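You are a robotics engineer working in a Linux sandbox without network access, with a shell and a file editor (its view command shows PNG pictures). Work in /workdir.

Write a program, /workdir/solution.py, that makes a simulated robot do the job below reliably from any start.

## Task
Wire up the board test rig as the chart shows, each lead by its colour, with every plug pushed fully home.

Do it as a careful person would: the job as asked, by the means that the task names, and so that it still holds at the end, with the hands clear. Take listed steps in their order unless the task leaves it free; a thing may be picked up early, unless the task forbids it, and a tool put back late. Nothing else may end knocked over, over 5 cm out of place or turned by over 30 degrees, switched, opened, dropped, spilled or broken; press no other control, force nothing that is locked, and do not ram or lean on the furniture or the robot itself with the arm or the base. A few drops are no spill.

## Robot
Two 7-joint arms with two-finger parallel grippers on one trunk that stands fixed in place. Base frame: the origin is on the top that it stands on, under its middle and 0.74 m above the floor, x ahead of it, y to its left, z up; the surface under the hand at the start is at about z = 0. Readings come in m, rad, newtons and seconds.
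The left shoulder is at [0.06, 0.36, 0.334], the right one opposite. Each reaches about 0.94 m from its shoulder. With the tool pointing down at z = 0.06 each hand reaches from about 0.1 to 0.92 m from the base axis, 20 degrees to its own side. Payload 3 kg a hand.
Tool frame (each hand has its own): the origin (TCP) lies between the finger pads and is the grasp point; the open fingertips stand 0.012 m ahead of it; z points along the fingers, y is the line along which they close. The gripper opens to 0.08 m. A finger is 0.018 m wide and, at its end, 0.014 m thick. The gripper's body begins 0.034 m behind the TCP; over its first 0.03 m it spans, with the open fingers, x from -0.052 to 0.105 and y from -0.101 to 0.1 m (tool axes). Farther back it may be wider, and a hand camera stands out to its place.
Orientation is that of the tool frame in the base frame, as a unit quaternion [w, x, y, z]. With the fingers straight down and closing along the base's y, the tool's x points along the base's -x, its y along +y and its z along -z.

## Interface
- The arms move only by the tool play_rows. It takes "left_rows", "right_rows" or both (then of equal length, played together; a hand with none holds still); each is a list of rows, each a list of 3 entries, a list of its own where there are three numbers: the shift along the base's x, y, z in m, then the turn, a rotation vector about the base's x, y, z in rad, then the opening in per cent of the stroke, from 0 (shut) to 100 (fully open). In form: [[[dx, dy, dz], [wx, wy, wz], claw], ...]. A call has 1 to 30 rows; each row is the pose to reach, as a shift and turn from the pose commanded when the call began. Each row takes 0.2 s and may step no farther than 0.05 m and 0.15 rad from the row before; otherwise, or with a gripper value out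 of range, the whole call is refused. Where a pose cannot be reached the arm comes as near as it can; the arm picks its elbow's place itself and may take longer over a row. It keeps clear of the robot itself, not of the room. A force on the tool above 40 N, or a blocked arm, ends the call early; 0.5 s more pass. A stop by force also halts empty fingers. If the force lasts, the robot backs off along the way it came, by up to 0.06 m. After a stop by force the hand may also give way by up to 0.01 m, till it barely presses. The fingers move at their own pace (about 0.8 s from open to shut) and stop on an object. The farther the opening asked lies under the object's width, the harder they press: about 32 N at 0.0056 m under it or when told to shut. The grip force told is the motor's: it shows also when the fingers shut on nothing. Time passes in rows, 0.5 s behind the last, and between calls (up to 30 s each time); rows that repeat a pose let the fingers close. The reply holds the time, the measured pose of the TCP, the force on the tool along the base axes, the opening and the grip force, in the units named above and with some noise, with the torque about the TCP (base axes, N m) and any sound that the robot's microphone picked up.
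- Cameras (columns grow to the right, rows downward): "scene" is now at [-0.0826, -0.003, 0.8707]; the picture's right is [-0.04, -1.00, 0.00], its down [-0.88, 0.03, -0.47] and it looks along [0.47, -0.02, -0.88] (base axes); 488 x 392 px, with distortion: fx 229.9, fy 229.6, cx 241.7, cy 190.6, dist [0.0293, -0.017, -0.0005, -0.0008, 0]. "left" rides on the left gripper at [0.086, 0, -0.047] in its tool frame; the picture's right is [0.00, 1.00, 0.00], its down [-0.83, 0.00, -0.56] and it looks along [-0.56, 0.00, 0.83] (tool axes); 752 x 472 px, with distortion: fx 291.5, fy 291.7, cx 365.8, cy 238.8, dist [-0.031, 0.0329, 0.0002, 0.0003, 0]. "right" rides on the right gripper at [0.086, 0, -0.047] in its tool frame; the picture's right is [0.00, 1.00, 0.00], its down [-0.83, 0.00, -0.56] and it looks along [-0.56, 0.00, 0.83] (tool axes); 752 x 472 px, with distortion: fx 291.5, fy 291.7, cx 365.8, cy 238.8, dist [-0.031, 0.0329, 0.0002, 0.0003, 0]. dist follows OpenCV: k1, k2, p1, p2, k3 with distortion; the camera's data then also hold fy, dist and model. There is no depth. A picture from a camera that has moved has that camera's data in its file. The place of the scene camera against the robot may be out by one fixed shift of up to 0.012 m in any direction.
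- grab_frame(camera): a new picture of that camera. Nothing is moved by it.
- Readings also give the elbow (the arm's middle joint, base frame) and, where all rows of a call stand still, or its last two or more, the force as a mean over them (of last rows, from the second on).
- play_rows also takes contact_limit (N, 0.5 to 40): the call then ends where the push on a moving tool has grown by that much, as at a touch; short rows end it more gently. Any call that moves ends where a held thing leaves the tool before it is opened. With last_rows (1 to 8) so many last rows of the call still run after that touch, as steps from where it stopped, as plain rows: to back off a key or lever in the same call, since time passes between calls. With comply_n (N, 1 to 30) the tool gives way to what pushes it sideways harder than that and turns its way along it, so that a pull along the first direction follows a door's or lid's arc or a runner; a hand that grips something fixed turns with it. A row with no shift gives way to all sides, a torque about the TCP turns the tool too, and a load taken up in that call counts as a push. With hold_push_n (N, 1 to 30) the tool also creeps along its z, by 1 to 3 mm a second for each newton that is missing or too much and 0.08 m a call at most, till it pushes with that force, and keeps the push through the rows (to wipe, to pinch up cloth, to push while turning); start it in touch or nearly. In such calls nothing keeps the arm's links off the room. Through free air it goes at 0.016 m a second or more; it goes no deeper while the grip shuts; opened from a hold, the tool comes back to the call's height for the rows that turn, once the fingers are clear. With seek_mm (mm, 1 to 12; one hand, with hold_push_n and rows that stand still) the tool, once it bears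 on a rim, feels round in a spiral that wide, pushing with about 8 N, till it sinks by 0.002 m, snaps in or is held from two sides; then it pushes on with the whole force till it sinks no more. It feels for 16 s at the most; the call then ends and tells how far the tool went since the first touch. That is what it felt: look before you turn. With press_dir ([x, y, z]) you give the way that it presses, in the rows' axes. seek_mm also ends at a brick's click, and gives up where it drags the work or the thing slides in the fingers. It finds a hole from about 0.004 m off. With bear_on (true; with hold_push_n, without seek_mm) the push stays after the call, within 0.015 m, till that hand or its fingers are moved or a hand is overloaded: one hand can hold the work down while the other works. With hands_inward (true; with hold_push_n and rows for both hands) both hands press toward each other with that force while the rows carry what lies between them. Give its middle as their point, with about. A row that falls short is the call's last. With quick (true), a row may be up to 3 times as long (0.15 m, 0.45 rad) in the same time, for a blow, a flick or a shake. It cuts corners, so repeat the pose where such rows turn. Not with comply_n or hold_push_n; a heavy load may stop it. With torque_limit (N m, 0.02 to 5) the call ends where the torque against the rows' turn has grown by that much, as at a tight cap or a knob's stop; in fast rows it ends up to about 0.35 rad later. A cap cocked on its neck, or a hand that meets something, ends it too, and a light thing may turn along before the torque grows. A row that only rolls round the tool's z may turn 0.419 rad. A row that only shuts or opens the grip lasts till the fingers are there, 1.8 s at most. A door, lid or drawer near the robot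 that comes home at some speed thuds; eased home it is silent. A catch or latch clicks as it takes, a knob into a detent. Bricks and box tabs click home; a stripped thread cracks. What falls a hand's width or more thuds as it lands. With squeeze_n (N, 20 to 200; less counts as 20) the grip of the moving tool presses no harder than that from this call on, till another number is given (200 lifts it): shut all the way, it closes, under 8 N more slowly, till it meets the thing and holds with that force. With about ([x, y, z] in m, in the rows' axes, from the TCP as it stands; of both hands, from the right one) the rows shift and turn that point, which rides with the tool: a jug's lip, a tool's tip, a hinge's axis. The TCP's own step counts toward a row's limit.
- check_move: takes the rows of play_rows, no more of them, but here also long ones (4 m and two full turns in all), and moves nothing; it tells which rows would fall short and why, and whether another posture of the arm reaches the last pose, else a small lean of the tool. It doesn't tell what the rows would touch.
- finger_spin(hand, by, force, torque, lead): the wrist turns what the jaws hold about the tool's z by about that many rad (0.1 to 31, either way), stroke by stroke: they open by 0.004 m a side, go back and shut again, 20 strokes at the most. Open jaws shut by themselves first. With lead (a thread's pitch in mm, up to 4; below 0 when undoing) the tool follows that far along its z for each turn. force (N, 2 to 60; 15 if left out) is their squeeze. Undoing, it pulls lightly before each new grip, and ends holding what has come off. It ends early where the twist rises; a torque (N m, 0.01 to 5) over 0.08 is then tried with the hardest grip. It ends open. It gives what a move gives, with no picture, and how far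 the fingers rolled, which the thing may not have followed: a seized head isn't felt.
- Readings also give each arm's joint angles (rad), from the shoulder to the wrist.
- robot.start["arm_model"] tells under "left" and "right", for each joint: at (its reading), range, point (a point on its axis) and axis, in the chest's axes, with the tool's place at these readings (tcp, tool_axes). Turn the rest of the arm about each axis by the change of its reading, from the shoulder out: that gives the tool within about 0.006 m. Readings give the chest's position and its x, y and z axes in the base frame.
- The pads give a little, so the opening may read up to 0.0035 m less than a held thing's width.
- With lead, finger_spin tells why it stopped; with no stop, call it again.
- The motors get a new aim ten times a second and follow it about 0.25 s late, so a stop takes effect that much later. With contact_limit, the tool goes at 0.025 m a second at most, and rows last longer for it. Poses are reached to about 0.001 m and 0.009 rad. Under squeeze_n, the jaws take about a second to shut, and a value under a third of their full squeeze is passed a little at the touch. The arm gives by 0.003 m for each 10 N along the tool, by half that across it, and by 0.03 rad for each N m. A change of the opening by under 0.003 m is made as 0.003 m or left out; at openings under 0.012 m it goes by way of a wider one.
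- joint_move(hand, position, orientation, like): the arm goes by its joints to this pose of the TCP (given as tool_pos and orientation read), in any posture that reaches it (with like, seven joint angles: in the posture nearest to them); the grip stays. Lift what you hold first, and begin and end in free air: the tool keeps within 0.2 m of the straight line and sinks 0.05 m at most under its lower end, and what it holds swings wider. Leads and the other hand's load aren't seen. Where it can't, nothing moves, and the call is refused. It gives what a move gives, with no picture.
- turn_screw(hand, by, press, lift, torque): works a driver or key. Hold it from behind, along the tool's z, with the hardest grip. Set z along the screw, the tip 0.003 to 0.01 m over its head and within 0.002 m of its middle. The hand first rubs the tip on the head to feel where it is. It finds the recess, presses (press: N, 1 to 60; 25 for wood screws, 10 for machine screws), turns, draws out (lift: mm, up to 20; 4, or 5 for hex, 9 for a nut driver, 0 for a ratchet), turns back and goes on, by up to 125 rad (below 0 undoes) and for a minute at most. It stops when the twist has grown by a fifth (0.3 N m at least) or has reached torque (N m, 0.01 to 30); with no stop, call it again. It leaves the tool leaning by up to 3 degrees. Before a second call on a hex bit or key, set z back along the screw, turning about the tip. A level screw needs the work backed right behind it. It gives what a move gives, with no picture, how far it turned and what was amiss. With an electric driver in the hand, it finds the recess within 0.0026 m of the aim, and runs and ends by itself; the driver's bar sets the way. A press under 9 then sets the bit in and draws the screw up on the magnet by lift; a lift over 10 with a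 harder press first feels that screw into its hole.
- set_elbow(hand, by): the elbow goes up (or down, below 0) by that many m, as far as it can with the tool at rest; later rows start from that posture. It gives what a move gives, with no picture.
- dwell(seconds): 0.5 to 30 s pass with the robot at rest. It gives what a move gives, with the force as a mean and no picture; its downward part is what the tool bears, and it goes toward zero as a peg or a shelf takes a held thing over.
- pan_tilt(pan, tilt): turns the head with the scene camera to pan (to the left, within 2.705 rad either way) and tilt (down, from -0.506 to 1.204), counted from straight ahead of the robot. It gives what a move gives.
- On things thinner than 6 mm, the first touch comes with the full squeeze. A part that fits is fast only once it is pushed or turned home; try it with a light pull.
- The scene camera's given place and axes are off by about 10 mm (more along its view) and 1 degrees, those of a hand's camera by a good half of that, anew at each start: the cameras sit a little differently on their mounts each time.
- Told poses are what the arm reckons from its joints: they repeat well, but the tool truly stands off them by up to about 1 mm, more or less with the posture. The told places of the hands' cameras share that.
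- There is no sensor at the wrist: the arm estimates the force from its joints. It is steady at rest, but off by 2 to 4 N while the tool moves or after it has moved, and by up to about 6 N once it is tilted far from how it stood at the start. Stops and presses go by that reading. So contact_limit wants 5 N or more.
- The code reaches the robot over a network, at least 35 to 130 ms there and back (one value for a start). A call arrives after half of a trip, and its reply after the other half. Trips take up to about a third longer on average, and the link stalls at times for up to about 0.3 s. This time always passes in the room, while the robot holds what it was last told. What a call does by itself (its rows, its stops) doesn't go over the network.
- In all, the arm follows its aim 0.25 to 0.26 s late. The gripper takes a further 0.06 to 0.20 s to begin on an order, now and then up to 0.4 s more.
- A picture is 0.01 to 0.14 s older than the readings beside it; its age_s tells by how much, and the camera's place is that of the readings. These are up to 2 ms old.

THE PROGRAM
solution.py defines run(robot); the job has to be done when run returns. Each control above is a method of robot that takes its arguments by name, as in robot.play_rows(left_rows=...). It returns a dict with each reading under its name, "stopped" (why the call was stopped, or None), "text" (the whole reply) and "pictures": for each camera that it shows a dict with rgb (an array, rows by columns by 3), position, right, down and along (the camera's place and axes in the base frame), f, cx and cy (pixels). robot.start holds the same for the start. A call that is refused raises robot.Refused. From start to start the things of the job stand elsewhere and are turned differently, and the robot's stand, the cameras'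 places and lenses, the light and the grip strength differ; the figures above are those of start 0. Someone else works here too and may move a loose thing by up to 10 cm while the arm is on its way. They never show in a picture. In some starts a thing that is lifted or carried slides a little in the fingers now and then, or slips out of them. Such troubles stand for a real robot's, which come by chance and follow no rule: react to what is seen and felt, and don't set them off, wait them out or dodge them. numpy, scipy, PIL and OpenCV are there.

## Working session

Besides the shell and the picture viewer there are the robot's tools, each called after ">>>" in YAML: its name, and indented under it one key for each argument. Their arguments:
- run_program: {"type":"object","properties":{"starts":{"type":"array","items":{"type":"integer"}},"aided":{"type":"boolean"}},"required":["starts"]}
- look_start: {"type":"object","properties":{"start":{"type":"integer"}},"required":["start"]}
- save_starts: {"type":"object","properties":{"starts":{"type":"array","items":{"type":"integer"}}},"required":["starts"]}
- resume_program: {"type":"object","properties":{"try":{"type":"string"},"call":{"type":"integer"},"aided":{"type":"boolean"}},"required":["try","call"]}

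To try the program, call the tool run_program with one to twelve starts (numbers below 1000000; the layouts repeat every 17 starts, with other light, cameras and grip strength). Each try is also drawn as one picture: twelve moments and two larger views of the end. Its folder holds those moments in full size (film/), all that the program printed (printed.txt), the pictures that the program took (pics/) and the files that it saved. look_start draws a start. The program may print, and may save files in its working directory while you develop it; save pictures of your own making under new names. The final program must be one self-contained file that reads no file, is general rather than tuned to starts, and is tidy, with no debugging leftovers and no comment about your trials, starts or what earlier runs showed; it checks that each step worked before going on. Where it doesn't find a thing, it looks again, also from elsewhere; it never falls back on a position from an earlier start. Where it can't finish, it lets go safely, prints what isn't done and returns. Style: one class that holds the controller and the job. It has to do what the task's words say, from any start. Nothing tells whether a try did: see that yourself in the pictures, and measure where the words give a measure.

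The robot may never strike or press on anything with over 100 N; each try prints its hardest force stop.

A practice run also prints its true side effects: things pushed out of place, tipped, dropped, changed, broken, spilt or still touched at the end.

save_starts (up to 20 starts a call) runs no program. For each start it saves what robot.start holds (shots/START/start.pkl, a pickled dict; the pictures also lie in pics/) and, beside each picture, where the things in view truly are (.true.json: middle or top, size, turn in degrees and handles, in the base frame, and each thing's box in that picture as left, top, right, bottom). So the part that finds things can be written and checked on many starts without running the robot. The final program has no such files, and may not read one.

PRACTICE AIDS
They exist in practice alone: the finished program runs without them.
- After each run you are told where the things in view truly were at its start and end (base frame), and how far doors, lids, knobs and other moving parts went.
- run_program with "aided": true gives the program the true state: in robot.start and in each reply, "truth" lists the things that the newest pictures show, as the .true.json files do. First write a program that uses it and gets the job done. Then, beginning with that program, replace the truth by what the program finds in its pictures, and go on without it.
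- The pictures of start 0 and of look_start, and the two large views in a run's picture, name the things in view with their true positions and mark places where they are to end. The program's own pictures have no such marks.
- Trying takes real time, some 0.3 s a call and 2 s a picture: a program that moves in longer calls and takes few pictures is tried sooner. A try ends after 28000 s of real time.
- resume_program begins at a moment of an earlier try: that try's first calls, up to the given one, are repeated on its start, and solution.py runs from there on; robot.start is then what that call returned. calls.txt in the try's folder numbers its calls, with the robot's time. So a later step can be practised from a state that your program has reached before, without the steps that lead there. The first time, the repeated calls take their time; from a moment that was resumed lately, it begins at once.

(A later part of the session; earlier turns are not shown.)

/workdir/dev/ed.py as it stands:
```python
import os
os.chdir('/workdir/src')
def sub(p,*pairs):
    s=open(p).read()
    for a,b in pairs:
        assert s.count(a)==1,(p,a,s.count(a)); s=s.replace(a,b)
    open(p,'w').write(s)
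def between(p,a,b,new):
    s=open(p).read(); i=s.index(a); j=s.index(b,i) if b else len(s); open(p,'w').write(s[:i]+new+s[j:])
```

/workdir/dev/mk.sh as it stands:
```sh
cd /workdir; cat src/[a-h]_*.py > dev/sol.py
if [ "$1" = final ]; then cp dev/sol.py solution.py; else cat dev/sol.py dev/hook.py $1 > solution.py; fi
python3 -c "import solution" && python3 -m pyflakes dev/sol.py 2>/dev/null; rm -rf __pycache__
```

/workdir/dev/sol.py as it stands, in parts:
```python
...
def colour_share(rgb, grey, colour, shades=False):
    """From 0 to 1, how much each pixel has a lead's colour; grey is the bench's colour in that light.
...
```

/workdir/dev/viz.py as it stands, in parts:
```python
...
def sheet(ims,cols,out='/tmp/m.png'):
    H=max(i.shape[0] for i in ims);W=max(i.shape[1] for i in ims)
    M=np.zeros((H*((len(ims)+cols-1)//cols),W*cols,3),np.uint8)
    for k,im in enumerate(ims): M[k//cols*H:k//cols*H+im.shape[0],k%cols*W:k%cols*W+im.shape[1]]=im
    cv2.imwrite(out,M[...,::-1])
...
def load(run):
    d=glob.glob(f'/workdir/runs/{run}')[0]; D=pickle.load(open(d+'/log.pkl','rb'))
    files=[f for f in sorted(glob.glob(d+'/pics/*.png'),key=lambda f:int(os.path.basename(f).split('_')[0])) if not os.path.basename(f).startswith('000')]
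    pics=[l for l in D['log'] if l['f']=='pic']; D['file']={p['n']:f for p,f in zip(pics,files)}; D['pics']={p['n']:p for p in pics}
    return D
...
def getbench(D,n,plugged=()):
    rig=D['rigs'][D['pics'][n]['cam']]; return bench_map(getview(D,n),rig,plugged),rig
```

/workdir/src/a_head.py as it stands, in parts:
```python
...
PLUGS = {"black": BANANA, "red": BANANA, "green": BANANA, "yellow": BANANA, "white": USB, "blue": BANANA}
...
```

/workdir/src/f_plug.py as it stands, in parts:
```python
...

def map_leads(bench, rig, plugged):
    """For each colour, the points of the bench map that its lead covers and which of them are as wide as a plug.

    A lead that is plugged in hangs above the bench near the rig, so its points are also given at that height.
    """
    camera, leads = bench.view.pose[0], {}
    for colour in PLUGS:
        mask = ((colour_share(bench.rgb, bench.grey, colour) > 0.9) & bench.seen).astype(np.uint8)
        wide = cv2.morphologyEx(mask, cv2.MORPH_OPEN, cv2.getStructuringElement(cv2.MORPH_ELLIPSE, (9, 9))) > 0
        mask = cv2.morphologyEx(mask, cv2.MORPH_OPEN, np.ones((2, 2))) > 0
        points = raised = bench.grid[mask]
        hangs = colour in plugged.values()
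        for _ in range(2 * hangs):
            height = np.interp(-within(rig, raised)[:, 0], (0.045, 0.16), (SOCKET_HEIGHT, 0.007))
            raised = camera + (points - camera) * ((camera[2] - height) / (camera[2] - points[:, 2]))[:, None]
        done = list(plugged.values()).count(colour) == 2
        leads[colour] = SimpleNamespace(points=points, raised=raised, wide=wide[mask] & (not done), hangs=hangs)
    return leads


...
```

View /tmp/m.png

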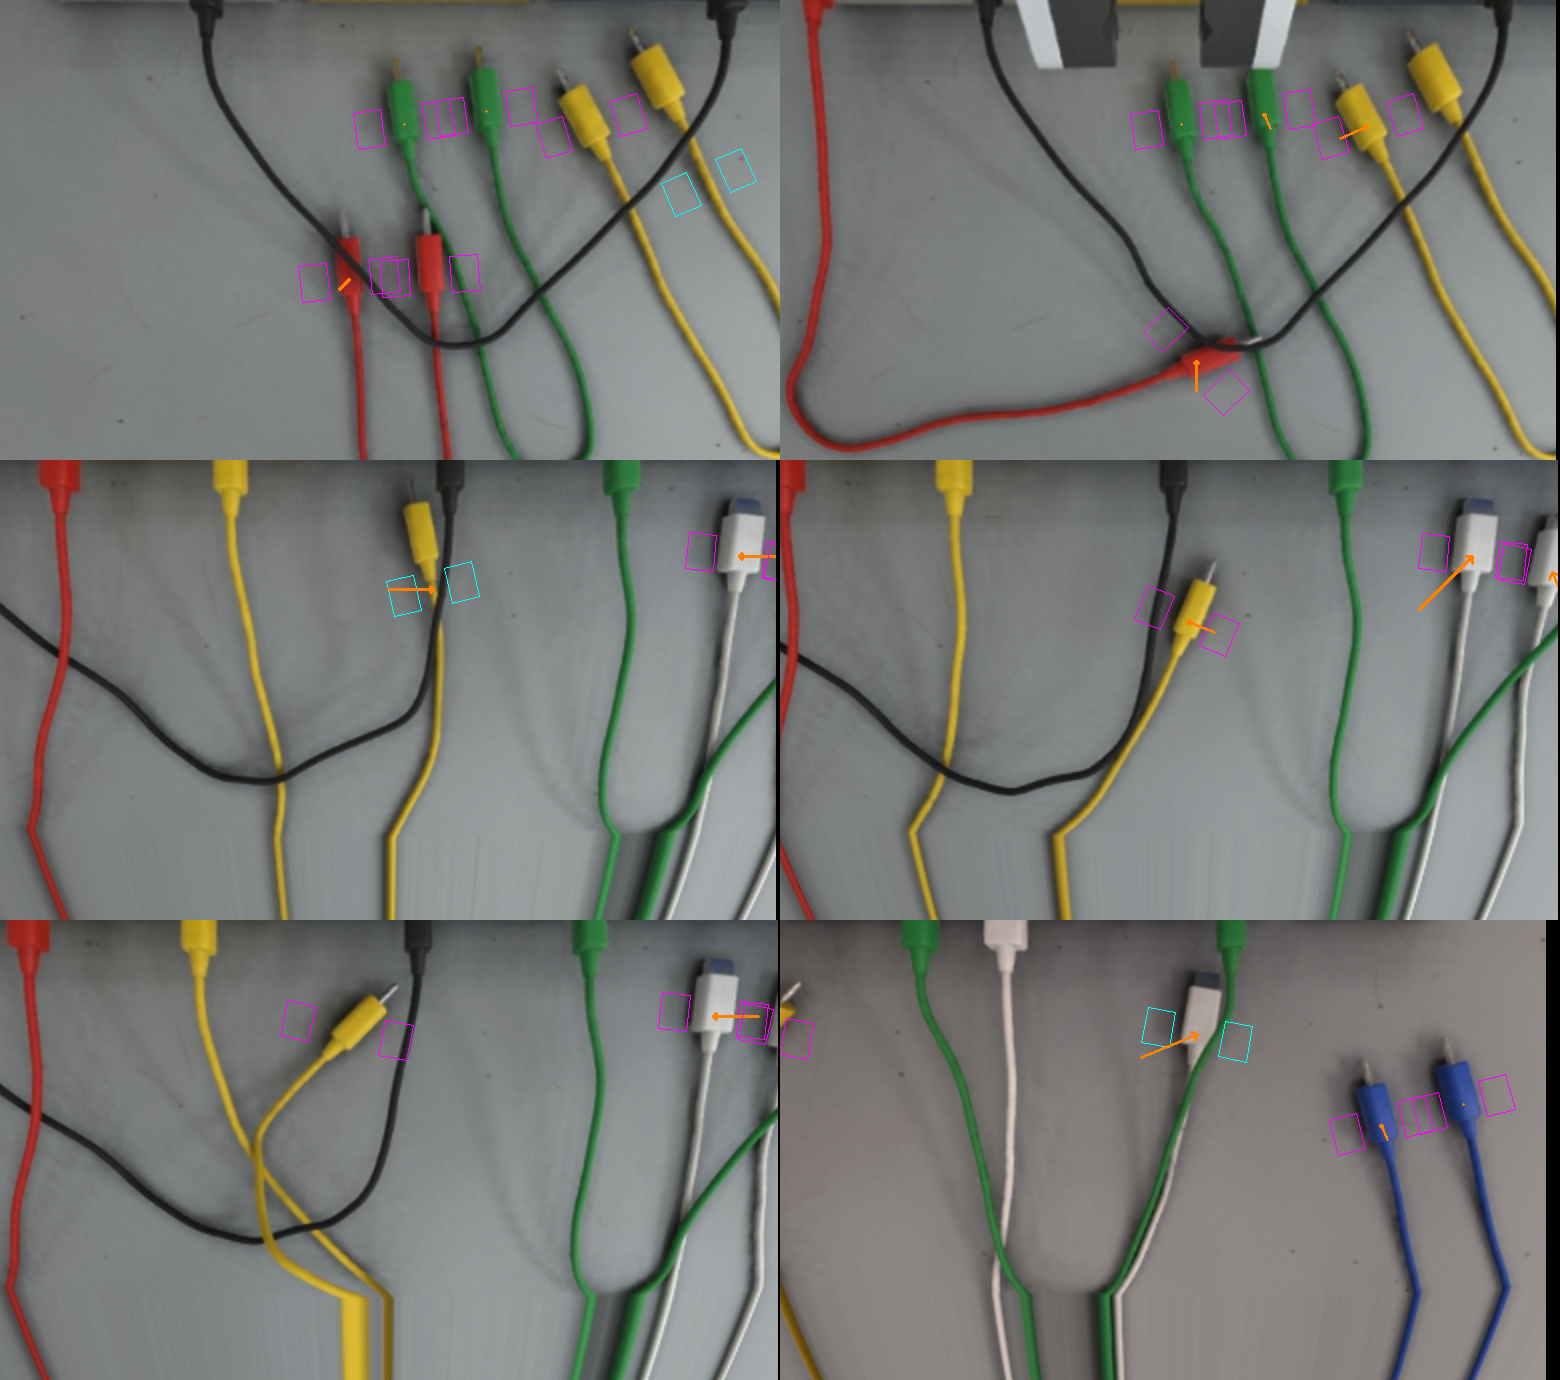

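```bash
cd /workdir; cat > dev/t24.py <<'E'
import sys,time; sys.path.insert(0,'/workdir/dev')
from viz import *
ims=[]
for run,ns in (('008_start5',(87,384)),('008_start2',(53,477)),('008_start0',(99,208))):
    D=load(run)
    for n in ns:
        bench,rig=getbench(D,n,{})
        im=np.clip(bench.rgb*(125/np.median(bench.rgb)),0,255).astype(np.uint8)
        L=np.log((bench.rgb+4.)/(bench.grey+4.)); sc=-L.max(2)
        v=np.zeros_like(im); v[sc>0.45]=(0,0,160); v[sc>0.55]=(0,160,0); v[sc>0.65]=(200,200,0); v[sc>0.76]=(255,255,255)
        w=np.zeros_like(im); leads=map_leads(bench,rig,{})
        for c,col in dict(black=(255,0,255),red=(255,0,0),green=(0,160,0),yellow=(255,220,0),white=(255,255,255),blue=(0,80,255)).items():
            p=np.round(1000*(bench.grid[0,0]-leads[c].points)@rig[1][:,:2]).astype(int); w[p[:,0],p[:,1]]=np.array(col)*(0.6+0.4*leads[c].wide[:,None])
        ims.append(np.hstack([x[:210] for x in (im,v,w)]))
sheet(ims,1)
E
python3 dev/t24.py
```

```text
(no output)
```

View /tmp/m.png

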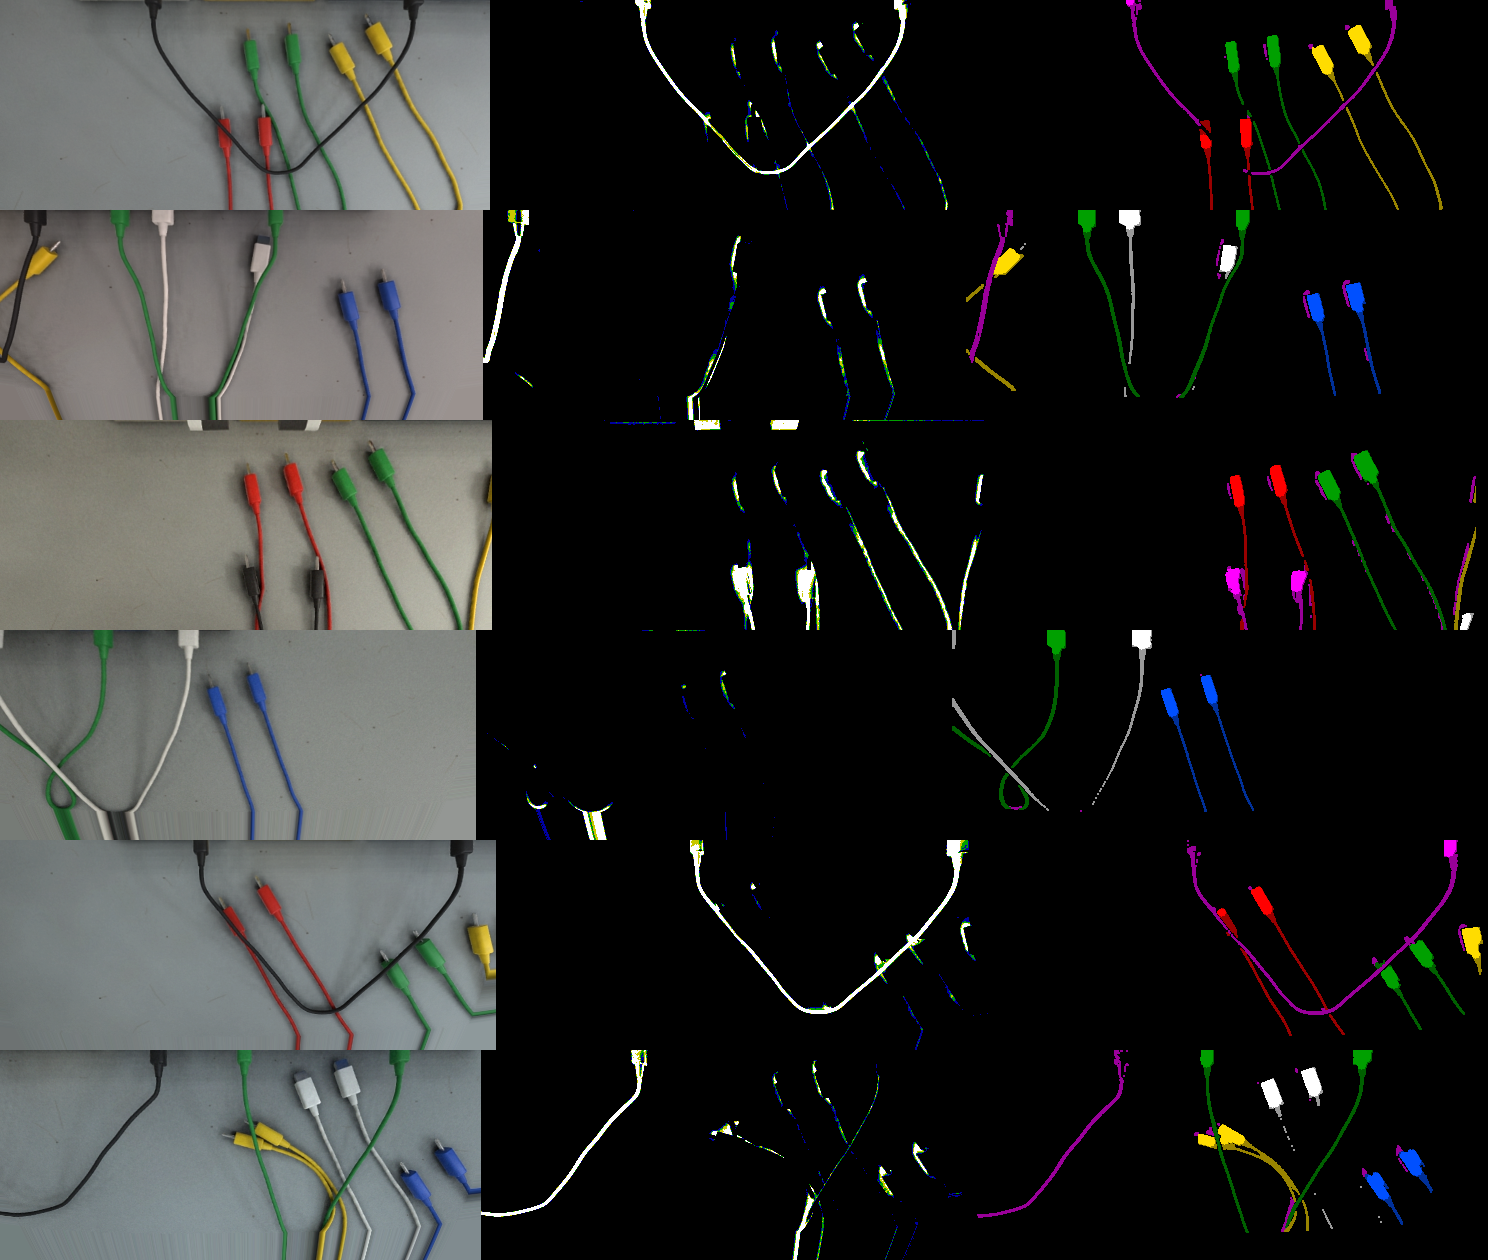

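```bash
cd /workdir/src; python3 - <<'E'
import sys; sys.path.insert(0,'/workdir/dev')
from ed import *
sub('f_plug.py',("""def map_leads(""",'''def lead_masks(bench):
    """Where each lead shows on the bench map; dark patches that only line another lead are its shadow."""
    masks = {}
    for colour in PLUGS:
        mask = (colour_share(bench.rgb, bench.grey, colour) > (0.55 if colour in ("black", "white") else 0.9)) & bench.seen
        masks[colour] = cv2.morphologyEx(mask.astype(np.uint8), cv2.MORPH_OPEN, np.ones((2, 2)))
    others = cv2.dilate(sum(masks.values()) - masks["black"], np.ones((13, 13)))
    count, labels = cv2.connectedComponents(masks["black"])
    masks["black"] *= np.bincount(labels[others == 0], minlength=count)[labels] > 20
    return masks


def map_leads('''),
("""    for colour in PLUGS:
        mask = ((colour_share(bench.rgb, bench.grey, colour) > 0.9) & bench.seen).astype(np.uint8)
""","""    for colour, mask in lead_masks(bench).items():
"""),
("""        mask = cv2.morphologyEx(mask, cv2.MORPH_OPEN, np.ones((2, 2))) > 0
        points = raised = bench.grid[mask]
""","""        points = raised = bench.grid[mask > 0]
"""),("wide=wide[mask] &","wide=wide[mask > 0] &"))
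E
cd ..; sh dev/mk.sh; python3 dev/t24.py
```

```text
(no output)
```

View /tmp/m.png

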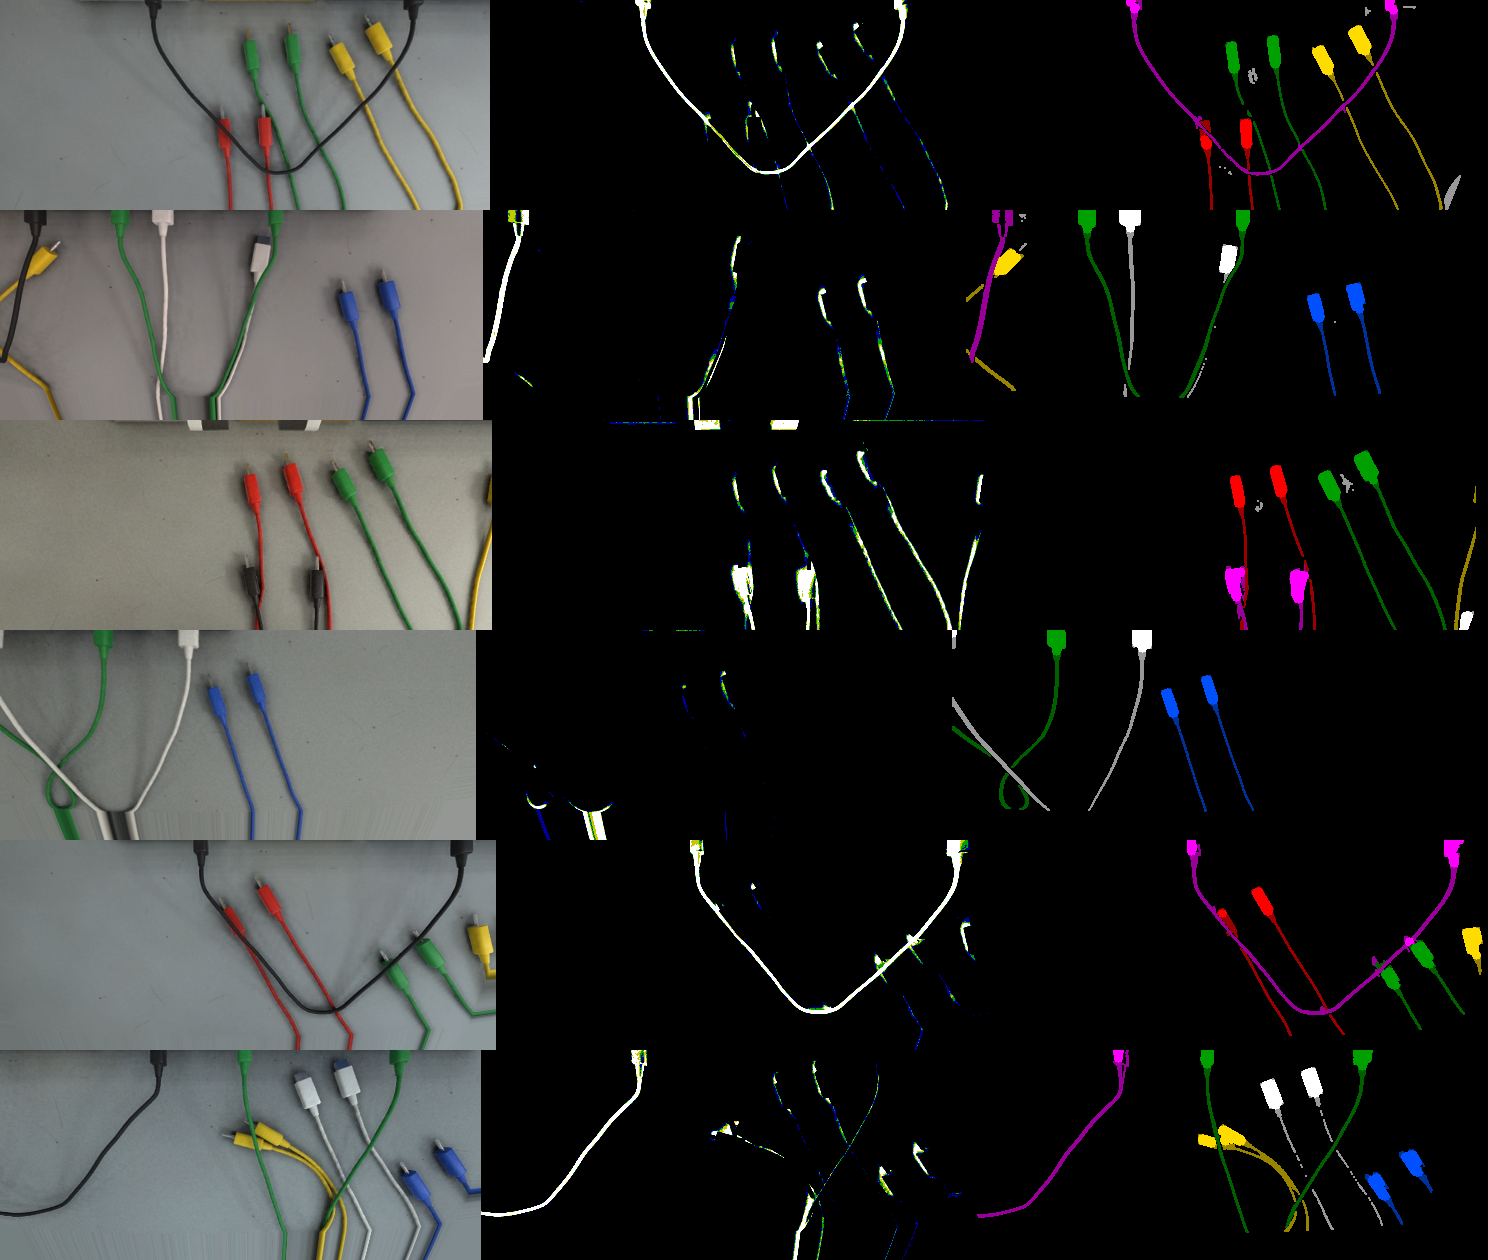

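```bash
cd /workdir/src; python3 - <<'E'
import sys; sys.path.insert(0,'/workdir/dev')
from ed import *
sub('f_plug.py',("""        mask = (colour_share(bench.rgb, bench.grey, colour) > (0.55 if colour in ("black", "white") else 0.9)) & bench.seen
""","""        grey = cv2.dilate(bench.grey, np.ones((21, 21))) if colour == "white" else bench.grey
        mask = (colour_share(bench.rgb, grey, colour) > {"black": 0.55, "white": 0.4}.get(colour, 0.9)) & bench.seen
"""))
E
cd ..; sh dev/mk.sh; python3 dev/t24.py; python3 -c "
import cv2; im=cv2.imread('/tmp/m.png'); cv2.imwrite('/tmp/m.png',cv2.resize(im[:,950:],None,fx=.7,fy=.7,interpolation=cv2.INTER_AREA))"
```

```text
(no output)
```

View /tmp/m.png

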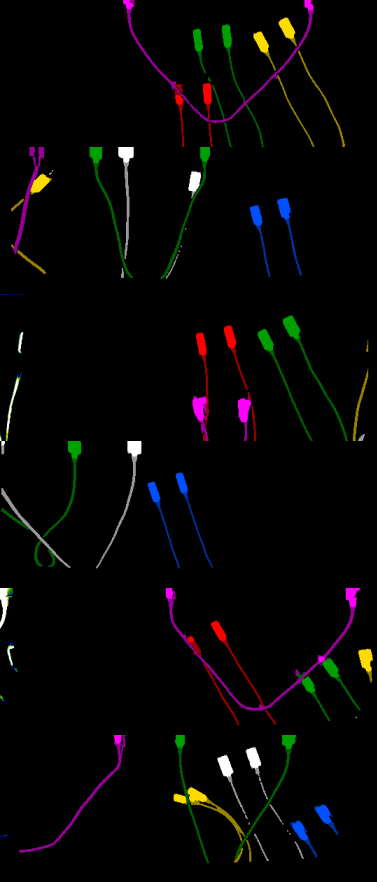

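>>> run_program:
  starts: [0,2,5,14,12]
  aided: true

```text
start 0: the program ran to its end; ended at 631 s after 383 calls; force stops 0; side effects: none; picture: runs/009_start0/film.png
truly, at the start (base frame, m): black rig lead middle [0.313, 0.361, 0.003]; black test plug middle [0.429, 0.333, 0.006], turned -114.0 degrees; black test plug middle [0.412, 0.295, 0.006], turned -114.0 degrees; red rig lead middle [0.297, 0.137, 0.003]; red test plug middle [0.388, 0.215, 0.006], turned -59.0 degrees; red test plug middle [0.409, 0.179, 0.006], turned -59.0 degrees; green rig lead middle [0.249, -0.031, 0.003]; green test plug middle [0.336, 0.053, 0.006], turned -58.0 degrees; green test plug middle [0.356, 0.018, 0.006], turned -55.0 degrees; yellow rig lead middle [0.249, -0.067, 0.003]; yellow test plug middle [0.37, -0.033, 0.006], turned -76.0 degrees; yellow test plug middle [0.363, -0.068, 0.006], turned -82.0 degrees; white rig lead middle [0.317, -0.169, 0.002]; white test plug middle [0.423, -0.118, 0.005], turned -75.0 degrees; white test plug middle [0.434, -0.158, 0.005], turned -75.0 degrees; blue rig lead middle [0.246, -0.308, 0.003]
truly, at the end (base frame, m): black rig lead middle [0.357, 0.126, 0.021]; black test plug middle [0.458, 0.239, 0.04], turned -90.0 degrees; black test plug middle [0.458, 0.018, 0.04], turned -90.0 degrees; red rig lead middle [0.344, 0.243, 0.019]; red test plug middle [0.457, 0.311, 0.04], turned -89.0 degrees; red test plug middle [0.457, 0.183, 0.04], turned -90.0 degrees; green rig lead middle [0.391, -0.085, 0.028]; green test plug middle [0.458, -0.054, 0.04], turned 99.0 degrees; green test plug middle [0.458, -0.185, 0.04], turned 90.0 degrees; yellow rig lead middle [0.394, 0.017, 0.024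]; yellow test plug middle [0.457, 0.111, 0.04], turned -89.0 degrees; yellow test plug middle [0.458, 0.054, 0.04], turned -90.0 degrees; white rig lead middle [0.429, -0.112, 0.045]; white test plug middle [0.455, -0.09, 0.039], turned -90.0 degrees; white test plug middle [0.454, -0.256, 0.04], turned -94.0 degrees; blue rig lead middle [0.344, -0.102, 0.027]
plugged 12 t 630.7 calls 383

start 2: the program ran to its end; ended at 975 s after 551 calls; force stops 1, the hardest at 40 N; side effects: none; picture: runs/009_start2/film.png
truly, at the start (base frame, m): black rig lead middle [0.189, 0.102, 0.003]; black test plug middle [0.308, 0.117, 0.006], turned -93.0 degrees; black test plug middle [0.306, 0.075, 0.006], turned -93.0 degrees; red rig lead middle [0.291, 0.093, 0.004]; red test plug middle [0.399, 0.142, 0.006], turned -76.0 degrees; red test plug middle [0.41, 0.101, 0.006], turned -76.0 degrees; green rig lead middle [0.31, -0.023, 0.003]; green test plug middle [0.405, 0.05, 0.006], turned -63.0 degrees; green test plug middle [0.425, 0.012, 0.006], turned -63.0 degrees; yellow rig lead middle [0.282, -0.11, 0.003]; yellow test plug middle [0.402, -0.108, 0.006], turned -99.0 degrees; yellow test plug middle [0.396, -0.15, 0.006], turned -99.0 degrees; white rig lead middle [0.285, -0.209, 0.002]; white test plug middle [0.402, -0.218, 0.005], turned -105.0 degrees; white test plug middle [0.392, -0.259, 0.005], turned -105.0 degrees; blue rig lead middle [0.294, -0.385, 0.003]
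truly, at the end (base frame, m): black rig lead middle [0.356, 0.077, 0.024]; black test plug middle [0.458, -0.032, 0.04], turned 90.0 degrees; black test plug middle [0.455, 0.189, 0.04], turned 90.0 degrees; red rig lead middle [0.404, 0.203, 0.028]; red test plug middle [0.458, 0.261, 0.04], turned -90.0 degrees; red test plug middle [0.458, 0.134, 0.04], turned -92.0 degrees; green rig lead middle [0.356, -0.134, 0.022]; green test plug middle [0.457, -0.104, 0.04], turned -90.0 degrees; green test plug middle [0.457, -0.235, 0.04], turned -90.0 degrees; yellow rig lead middle [0.365, -0.014, 0.024]; yellow test plug middle [0.457, 0.061, 0.04], turned -90.0 degrees; yellow test plug middle [0.457, 0.004, 0.04], turned -90.0 degrees; white rig lead middle [0.382, -0.159, 0.024]; white test plug middle [0.454, -0.139, 0.041], turned -94.0 degrees; white test plug middle [0.452, -0.303, 0.04], turned -101.0 degrees; blue rig lead middle [0.344, -0.133, 0.022]
yellow lead: stopped (right hand): the force on the tool passed its limit at 40 N (the readings are from after the stop); the commanded pose is now the measured one
yellow lead: the plug does not go home
yellow lead: the plug does not go home
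black lead: something lies under the hand
black lead: something lies under the hand
plugged 12 t 975.4 calls 551

start 5: the program ran to its end; ended at 634 s after 396 calls; force stops 0; side effects: none; picture: runs/009_start5/film.png
truly, at the start (base frame, m): black rig lead middle [0.28, 0.311, 0.003]; red rig lead middle [0.218, 0.153, 0.003]; green rig lead middle [0.305, 0.099, 0.002]; green test plug middle [0.414, 0.155, 0.006], turned -82.0 degrees; green test plug middle [0.42, 0.113, 0.006], turned -82.0 degrees; yellow rig lead middle [0.317, -0.01, 0.003]; yellow test plug middle [0.412, 0.064, 0.006], turned -62.0 degrees; yellow test plug middle [0.431, 0.027, 0.006], turned -62.0 degrees; white rig lead middle [0.309, -0.129, 0.002]; white test plug middle [0.427, -0.134, 0.005], turned -102.0 degrees; white test plug middle [0.418, -0.175, 0.005], turned -102.0 degrees; blue rig lead middle [0.264, -0.314, 0.003]
truly, at the end (base frame, m): black rig lead middle [0.357, 0.138, 0.025]; black test plug middle [0.458, 0.239, 0.04], turned -90.0 degrees; black test plug middle [0.457, 0.018, 0.04], turned -90.0 degrees; red rig lead middle [0.344, 0.239, 0.02]; red test plug middle [0.457, 0.311, 0.04], turned -90.0 degrees; red test plug middle [0.458, 0.183, 0.04], turned -90.0 degrees; green rig lead middle [0.345, -0.127, 0.02]; green test plug middle [0.457, -0.054, 0.04], turned -90.0 degrees; green test plug middle [0.457, -0.185, 0.04], turned -90.0 degrees; yellow rig lead middle [0.342, 0.086, 0.019]; yellow test plug middle [0.457, 0.111, 0.04], turned -90.0 degrees; yellow test plug middle [0.458, 0.054, 0.04], turned -90.0 degrees; white rig lead middle [0.348, -0.168, 0.02]; white test plug middle [0.455, -0.09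, 0.04], turned -90.0 degrees; white test plug middle [0.455, -0.256, 0.04], turned -93.0 degrees; blue rig lead middle [0.345, -0.083, 0.021]
blue lead: stopped in row 2 (left hand): the arm was blocked (arm near the other arm); the commanded pose is now the measured one
plugged 12 t 634.4 calls 396

start 14: the program ran to its end; ended at 893 s after 578 calls; force stops 16, the hardest at 59 N; side effects: tr red lead is still touched; picture: runs/009_start14/film.png
truly, at the start (base frame, m): black rig lead middle [0.176, 0.088, 0.003]; black test plug middle [0.262, 0.172, 0.006], turned -57.0 degrees; black test plug middle [0.286, 0.137, 0.006], turned -56.0 degrees; red rig lead middle [0.265, 0.017, 0.004]; red test plug middle [0.37, 0.074, 0.006], turned -75.0 degrees; red test plug middle [0.385, 0.035, 0.006], turned -70.0 degrees; green rig lead middle [0.199, 0.016, 0.005]; green test plug middle [0.311, -0.027, 0.006], turned -121.0 degrees; green test plug middle [0.289, -0.062, 0.006], turned -126.0 degrees; yellow rig lead middle [0.248, -0.074, 0.003]; yellow test plug middle [0.362, -0.112, 0.006], turned -118.0 degrees; yellow test plug middle [0.343, -0.149, 0.006], turned -119.0 degrees; white rig lead middle [0.216, -0.19, 0.002]; white test plug middle [0.333, -0.203, 0.005], turned -106.0 degrees; white test plug middle [0.321, -0.243, 0.005], turned -106.0 degrees; blue rig lead middle [0.248, -0.311, 0.003]
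truly, at the end (base frame, m): black rig lead middle [0.331, 0.051, 0.066]; black test plug middle [0.408, 0.139, 0.04], turned -90.0 degrees; black test plug middle [0.383, 0.02, 0.038], turned -62.0 degrees; red rig lead middle [0.376, 0.075, 0.087]; red test plug middle [0.408, 0.21, 0.04], turned -88.0 degrees; red test plug middle [0.407, 0.082, 0.041], turned -87.0 degrees; green rig lead middle [0.348, -0.121, 0.049]; green test plug middle [0.402, 0.036, 0.078], turned -57.0 degrees; green test plug middle [0.408, -0.285, 0.04], turned -91.0 degrees; yellow rig lead middle [0.305, -0.053, 0.055]; yellow test plug middle [0.407, 0.011, 0.04], turned -90.0 degrees; yellow test plug middle [0.408, -0.046, 0.04], turned -90.0 degrees; white rig lead middle [0.266, -0.179, 0.011]; white test plug middle [0.405, -0.19, 0.04], turned -90.0 degrees; white test plug middle [0.323, -0.246, 0.005], turned -94.0 degrees; blue rig lead middle [0.295, -0.183, 0.02]
the measured one
white lead: stopped (right hand): the force on the tool passed its limit at 46 N (the readings are from after the stop); the commanded pose is now the measured one
white lead: stopped (right hand): the force on the tool passed its limit at 59 N (the readings are from after the stop); the commanded pose is now the measured one
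white lead: stopped (right hand): the force on the tool passed its limit at 46 N (the readings are from after the stop); the commanded pose is now the measured one
white lead: stopped (right hand): the force on the tool passed its limit at 59 N (the readings are from after the stop); the commanded pose is now the measured one
white lead: stopped (right hand): the force on the tool passed its limit at 46 N (the readings are from after the stop); the commanded pose is now the measured one
green lead: stopped (right hand): the force on the tool passed its limit at 50 N (the readings are from after the stop); the commanded pose is now the measured one
green lead: stopped (right hand): the force on the tool passed its limit at 45 N (the readings are from after the stop); the commanded pose is now the measured one
green lead: stopped (right hand): the force on the tool passed its limit at 46 N (the readings are from after the stop); the commanded pose is now the measured one
green lead: stopped (right hand): the force on the tool passed its limit at 46 N (the readings are from after the stop); the commanded pose is now the measured one
green lead: stopped (right hand): the force on the tool passed its limit at 45 N (the readings are from after the stop); the commanded pose is now the measured one
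green lead: stopped (right hand): the force on the tool passed its limit at 57 N (the readings are from after the stop); the commanded pose is now the measured one
black lead: a plug lies where no hand can take it
solution.py", line 1297, in run
    try: w.run()
         ~~~~~^^
  File "solution.py", line 1215, in run
    self.park()
    ~~~~~~~~~^^
  File "solution.py", line 934, in park
    self.travel((np.array([0.46, 0.35 * side, 0.34]), fingers_down(0, -0.3)), 0.04)
    ~~~~~~~~~~~^^^^^^^^^^^^^^^^^^^^^^^^^^^^^^^^^^^^^^^^^^^^^^^^^^^^^^^^^^^^^^^^^^^^
  File "solution.py", line 913, in travel
    raise RuntimeError(self.state["stopped"])
RuntimeError: stopped (right hand): the force on the tool passed its limit at 56 N (the readings are from after the stop); the commanded pose is now the measured one

plugged 9 t 893.0 calls 578

start 12: the program ran to its end; ended at 953 s after 574 calls; force stops 2, the hardest at 50 N; side effects: none; picture: runs/009_start12/film.png
truly, at the start (base frame, m): black rig lead middle [0.3, 0.433, 0.003]; black test plug middle [0.409, 0.381, 0.006], turned -125.0 degrees; black test plug middle [0.384, 0.347, 0.006], turned -125.0 degrees; red rig lead middle [0.317, 0.249, 0.003]; red test plug middle [0.433, 0.282, 0.006], turned -84.0 degrees; red test plug middle [0.437, 0.24, 0.006], turned -84.0 degrees; green rig lead middle [0.282, 0.104, 0.004]; green test plug middle [0.391, 0.156, 0.006], turned -76.0 degrees; green test plug middle [0.401, 0.115, 0.006], turned -76.0 degrees; yellow rig lead middle [0.308, 0.087, 0.004]; yellow test plug middle [0.421, 0.045, 0.006], turned -120.0 degrees; yellow test plug middle [0.399, 0.009, 0.006], turned -118.0 degrees; white rig lead middle [0.274, -0.064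, 0.003]; white test plug middle [0.389, -0.031, 0.005], turned -90.0 degrees; white test plug middle [0.388, -0.081, 0.005], turned -81.0 degrees; blue rig lead middle [0.301, -0.082, 0.004]
truly, at the end (base frame, m): black rig lead middle [0.358, 0.216, 0.022]; black test plug middle [0.458, 0.339, 0.04], turned -90.0 degrees; black test plug middle [0.458, 0.118, 0.04], turned -90.0 degrees; red rig lead middle [0.345, 0.344, 0.02]; red test plug middle [0.458, 0.411, 0.04], turned -90.0 degrees; red test plug middle [0.458, 0.283, 0.04], turned -90.0 degrees; green rig lead middle [0.35, -0.005, 0.036]; green test plug middle [0.458, -0.085, 0.04], turned -90.0 degrees; green test plug middle [0.458, 0.046, 0.041], turned 90.0 degrees; yellow rig lead middle [0.358, 0.143, 0.02]; yellow test plug middle [0.457, 0.211, 0.04], turned -90.0 degrees; yellow test plug middle [0.457, 0.154, 0.04], turned -90.0 degrees; white rig lead middle [0.348, -0.073, 0.021]; white test plug middle [0.455, 0.01, 0.04], turned -90.0 degrees; white test plug middle [0.455, -0.157, 0.041], turned -90.0 degrees; blue rig lead middle [0.344, 0.016, 0.021]
green lead: the cable is not between the fingers
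green lead: the plug is not between the fingers
green lead: the cable is not between the fingers
green lead: stopped (left hand): the force on the tool passed its limit at 46 N (the readings are from after the stop); the commanded pose is now the measured one
green lead: something lies under the hand
green lead: stopped (left hand): the force on the tool passed its limit at 50 N (the readings are from after the stop); the commanded pose is now the measured one
black lead: the arm fell short of its goal
green lead: the pin does not enter the socket
green lead: the plug is not between the fingers
green lead: the arm fell short of its goal
plugged 12 t 952.5 calls 574
```

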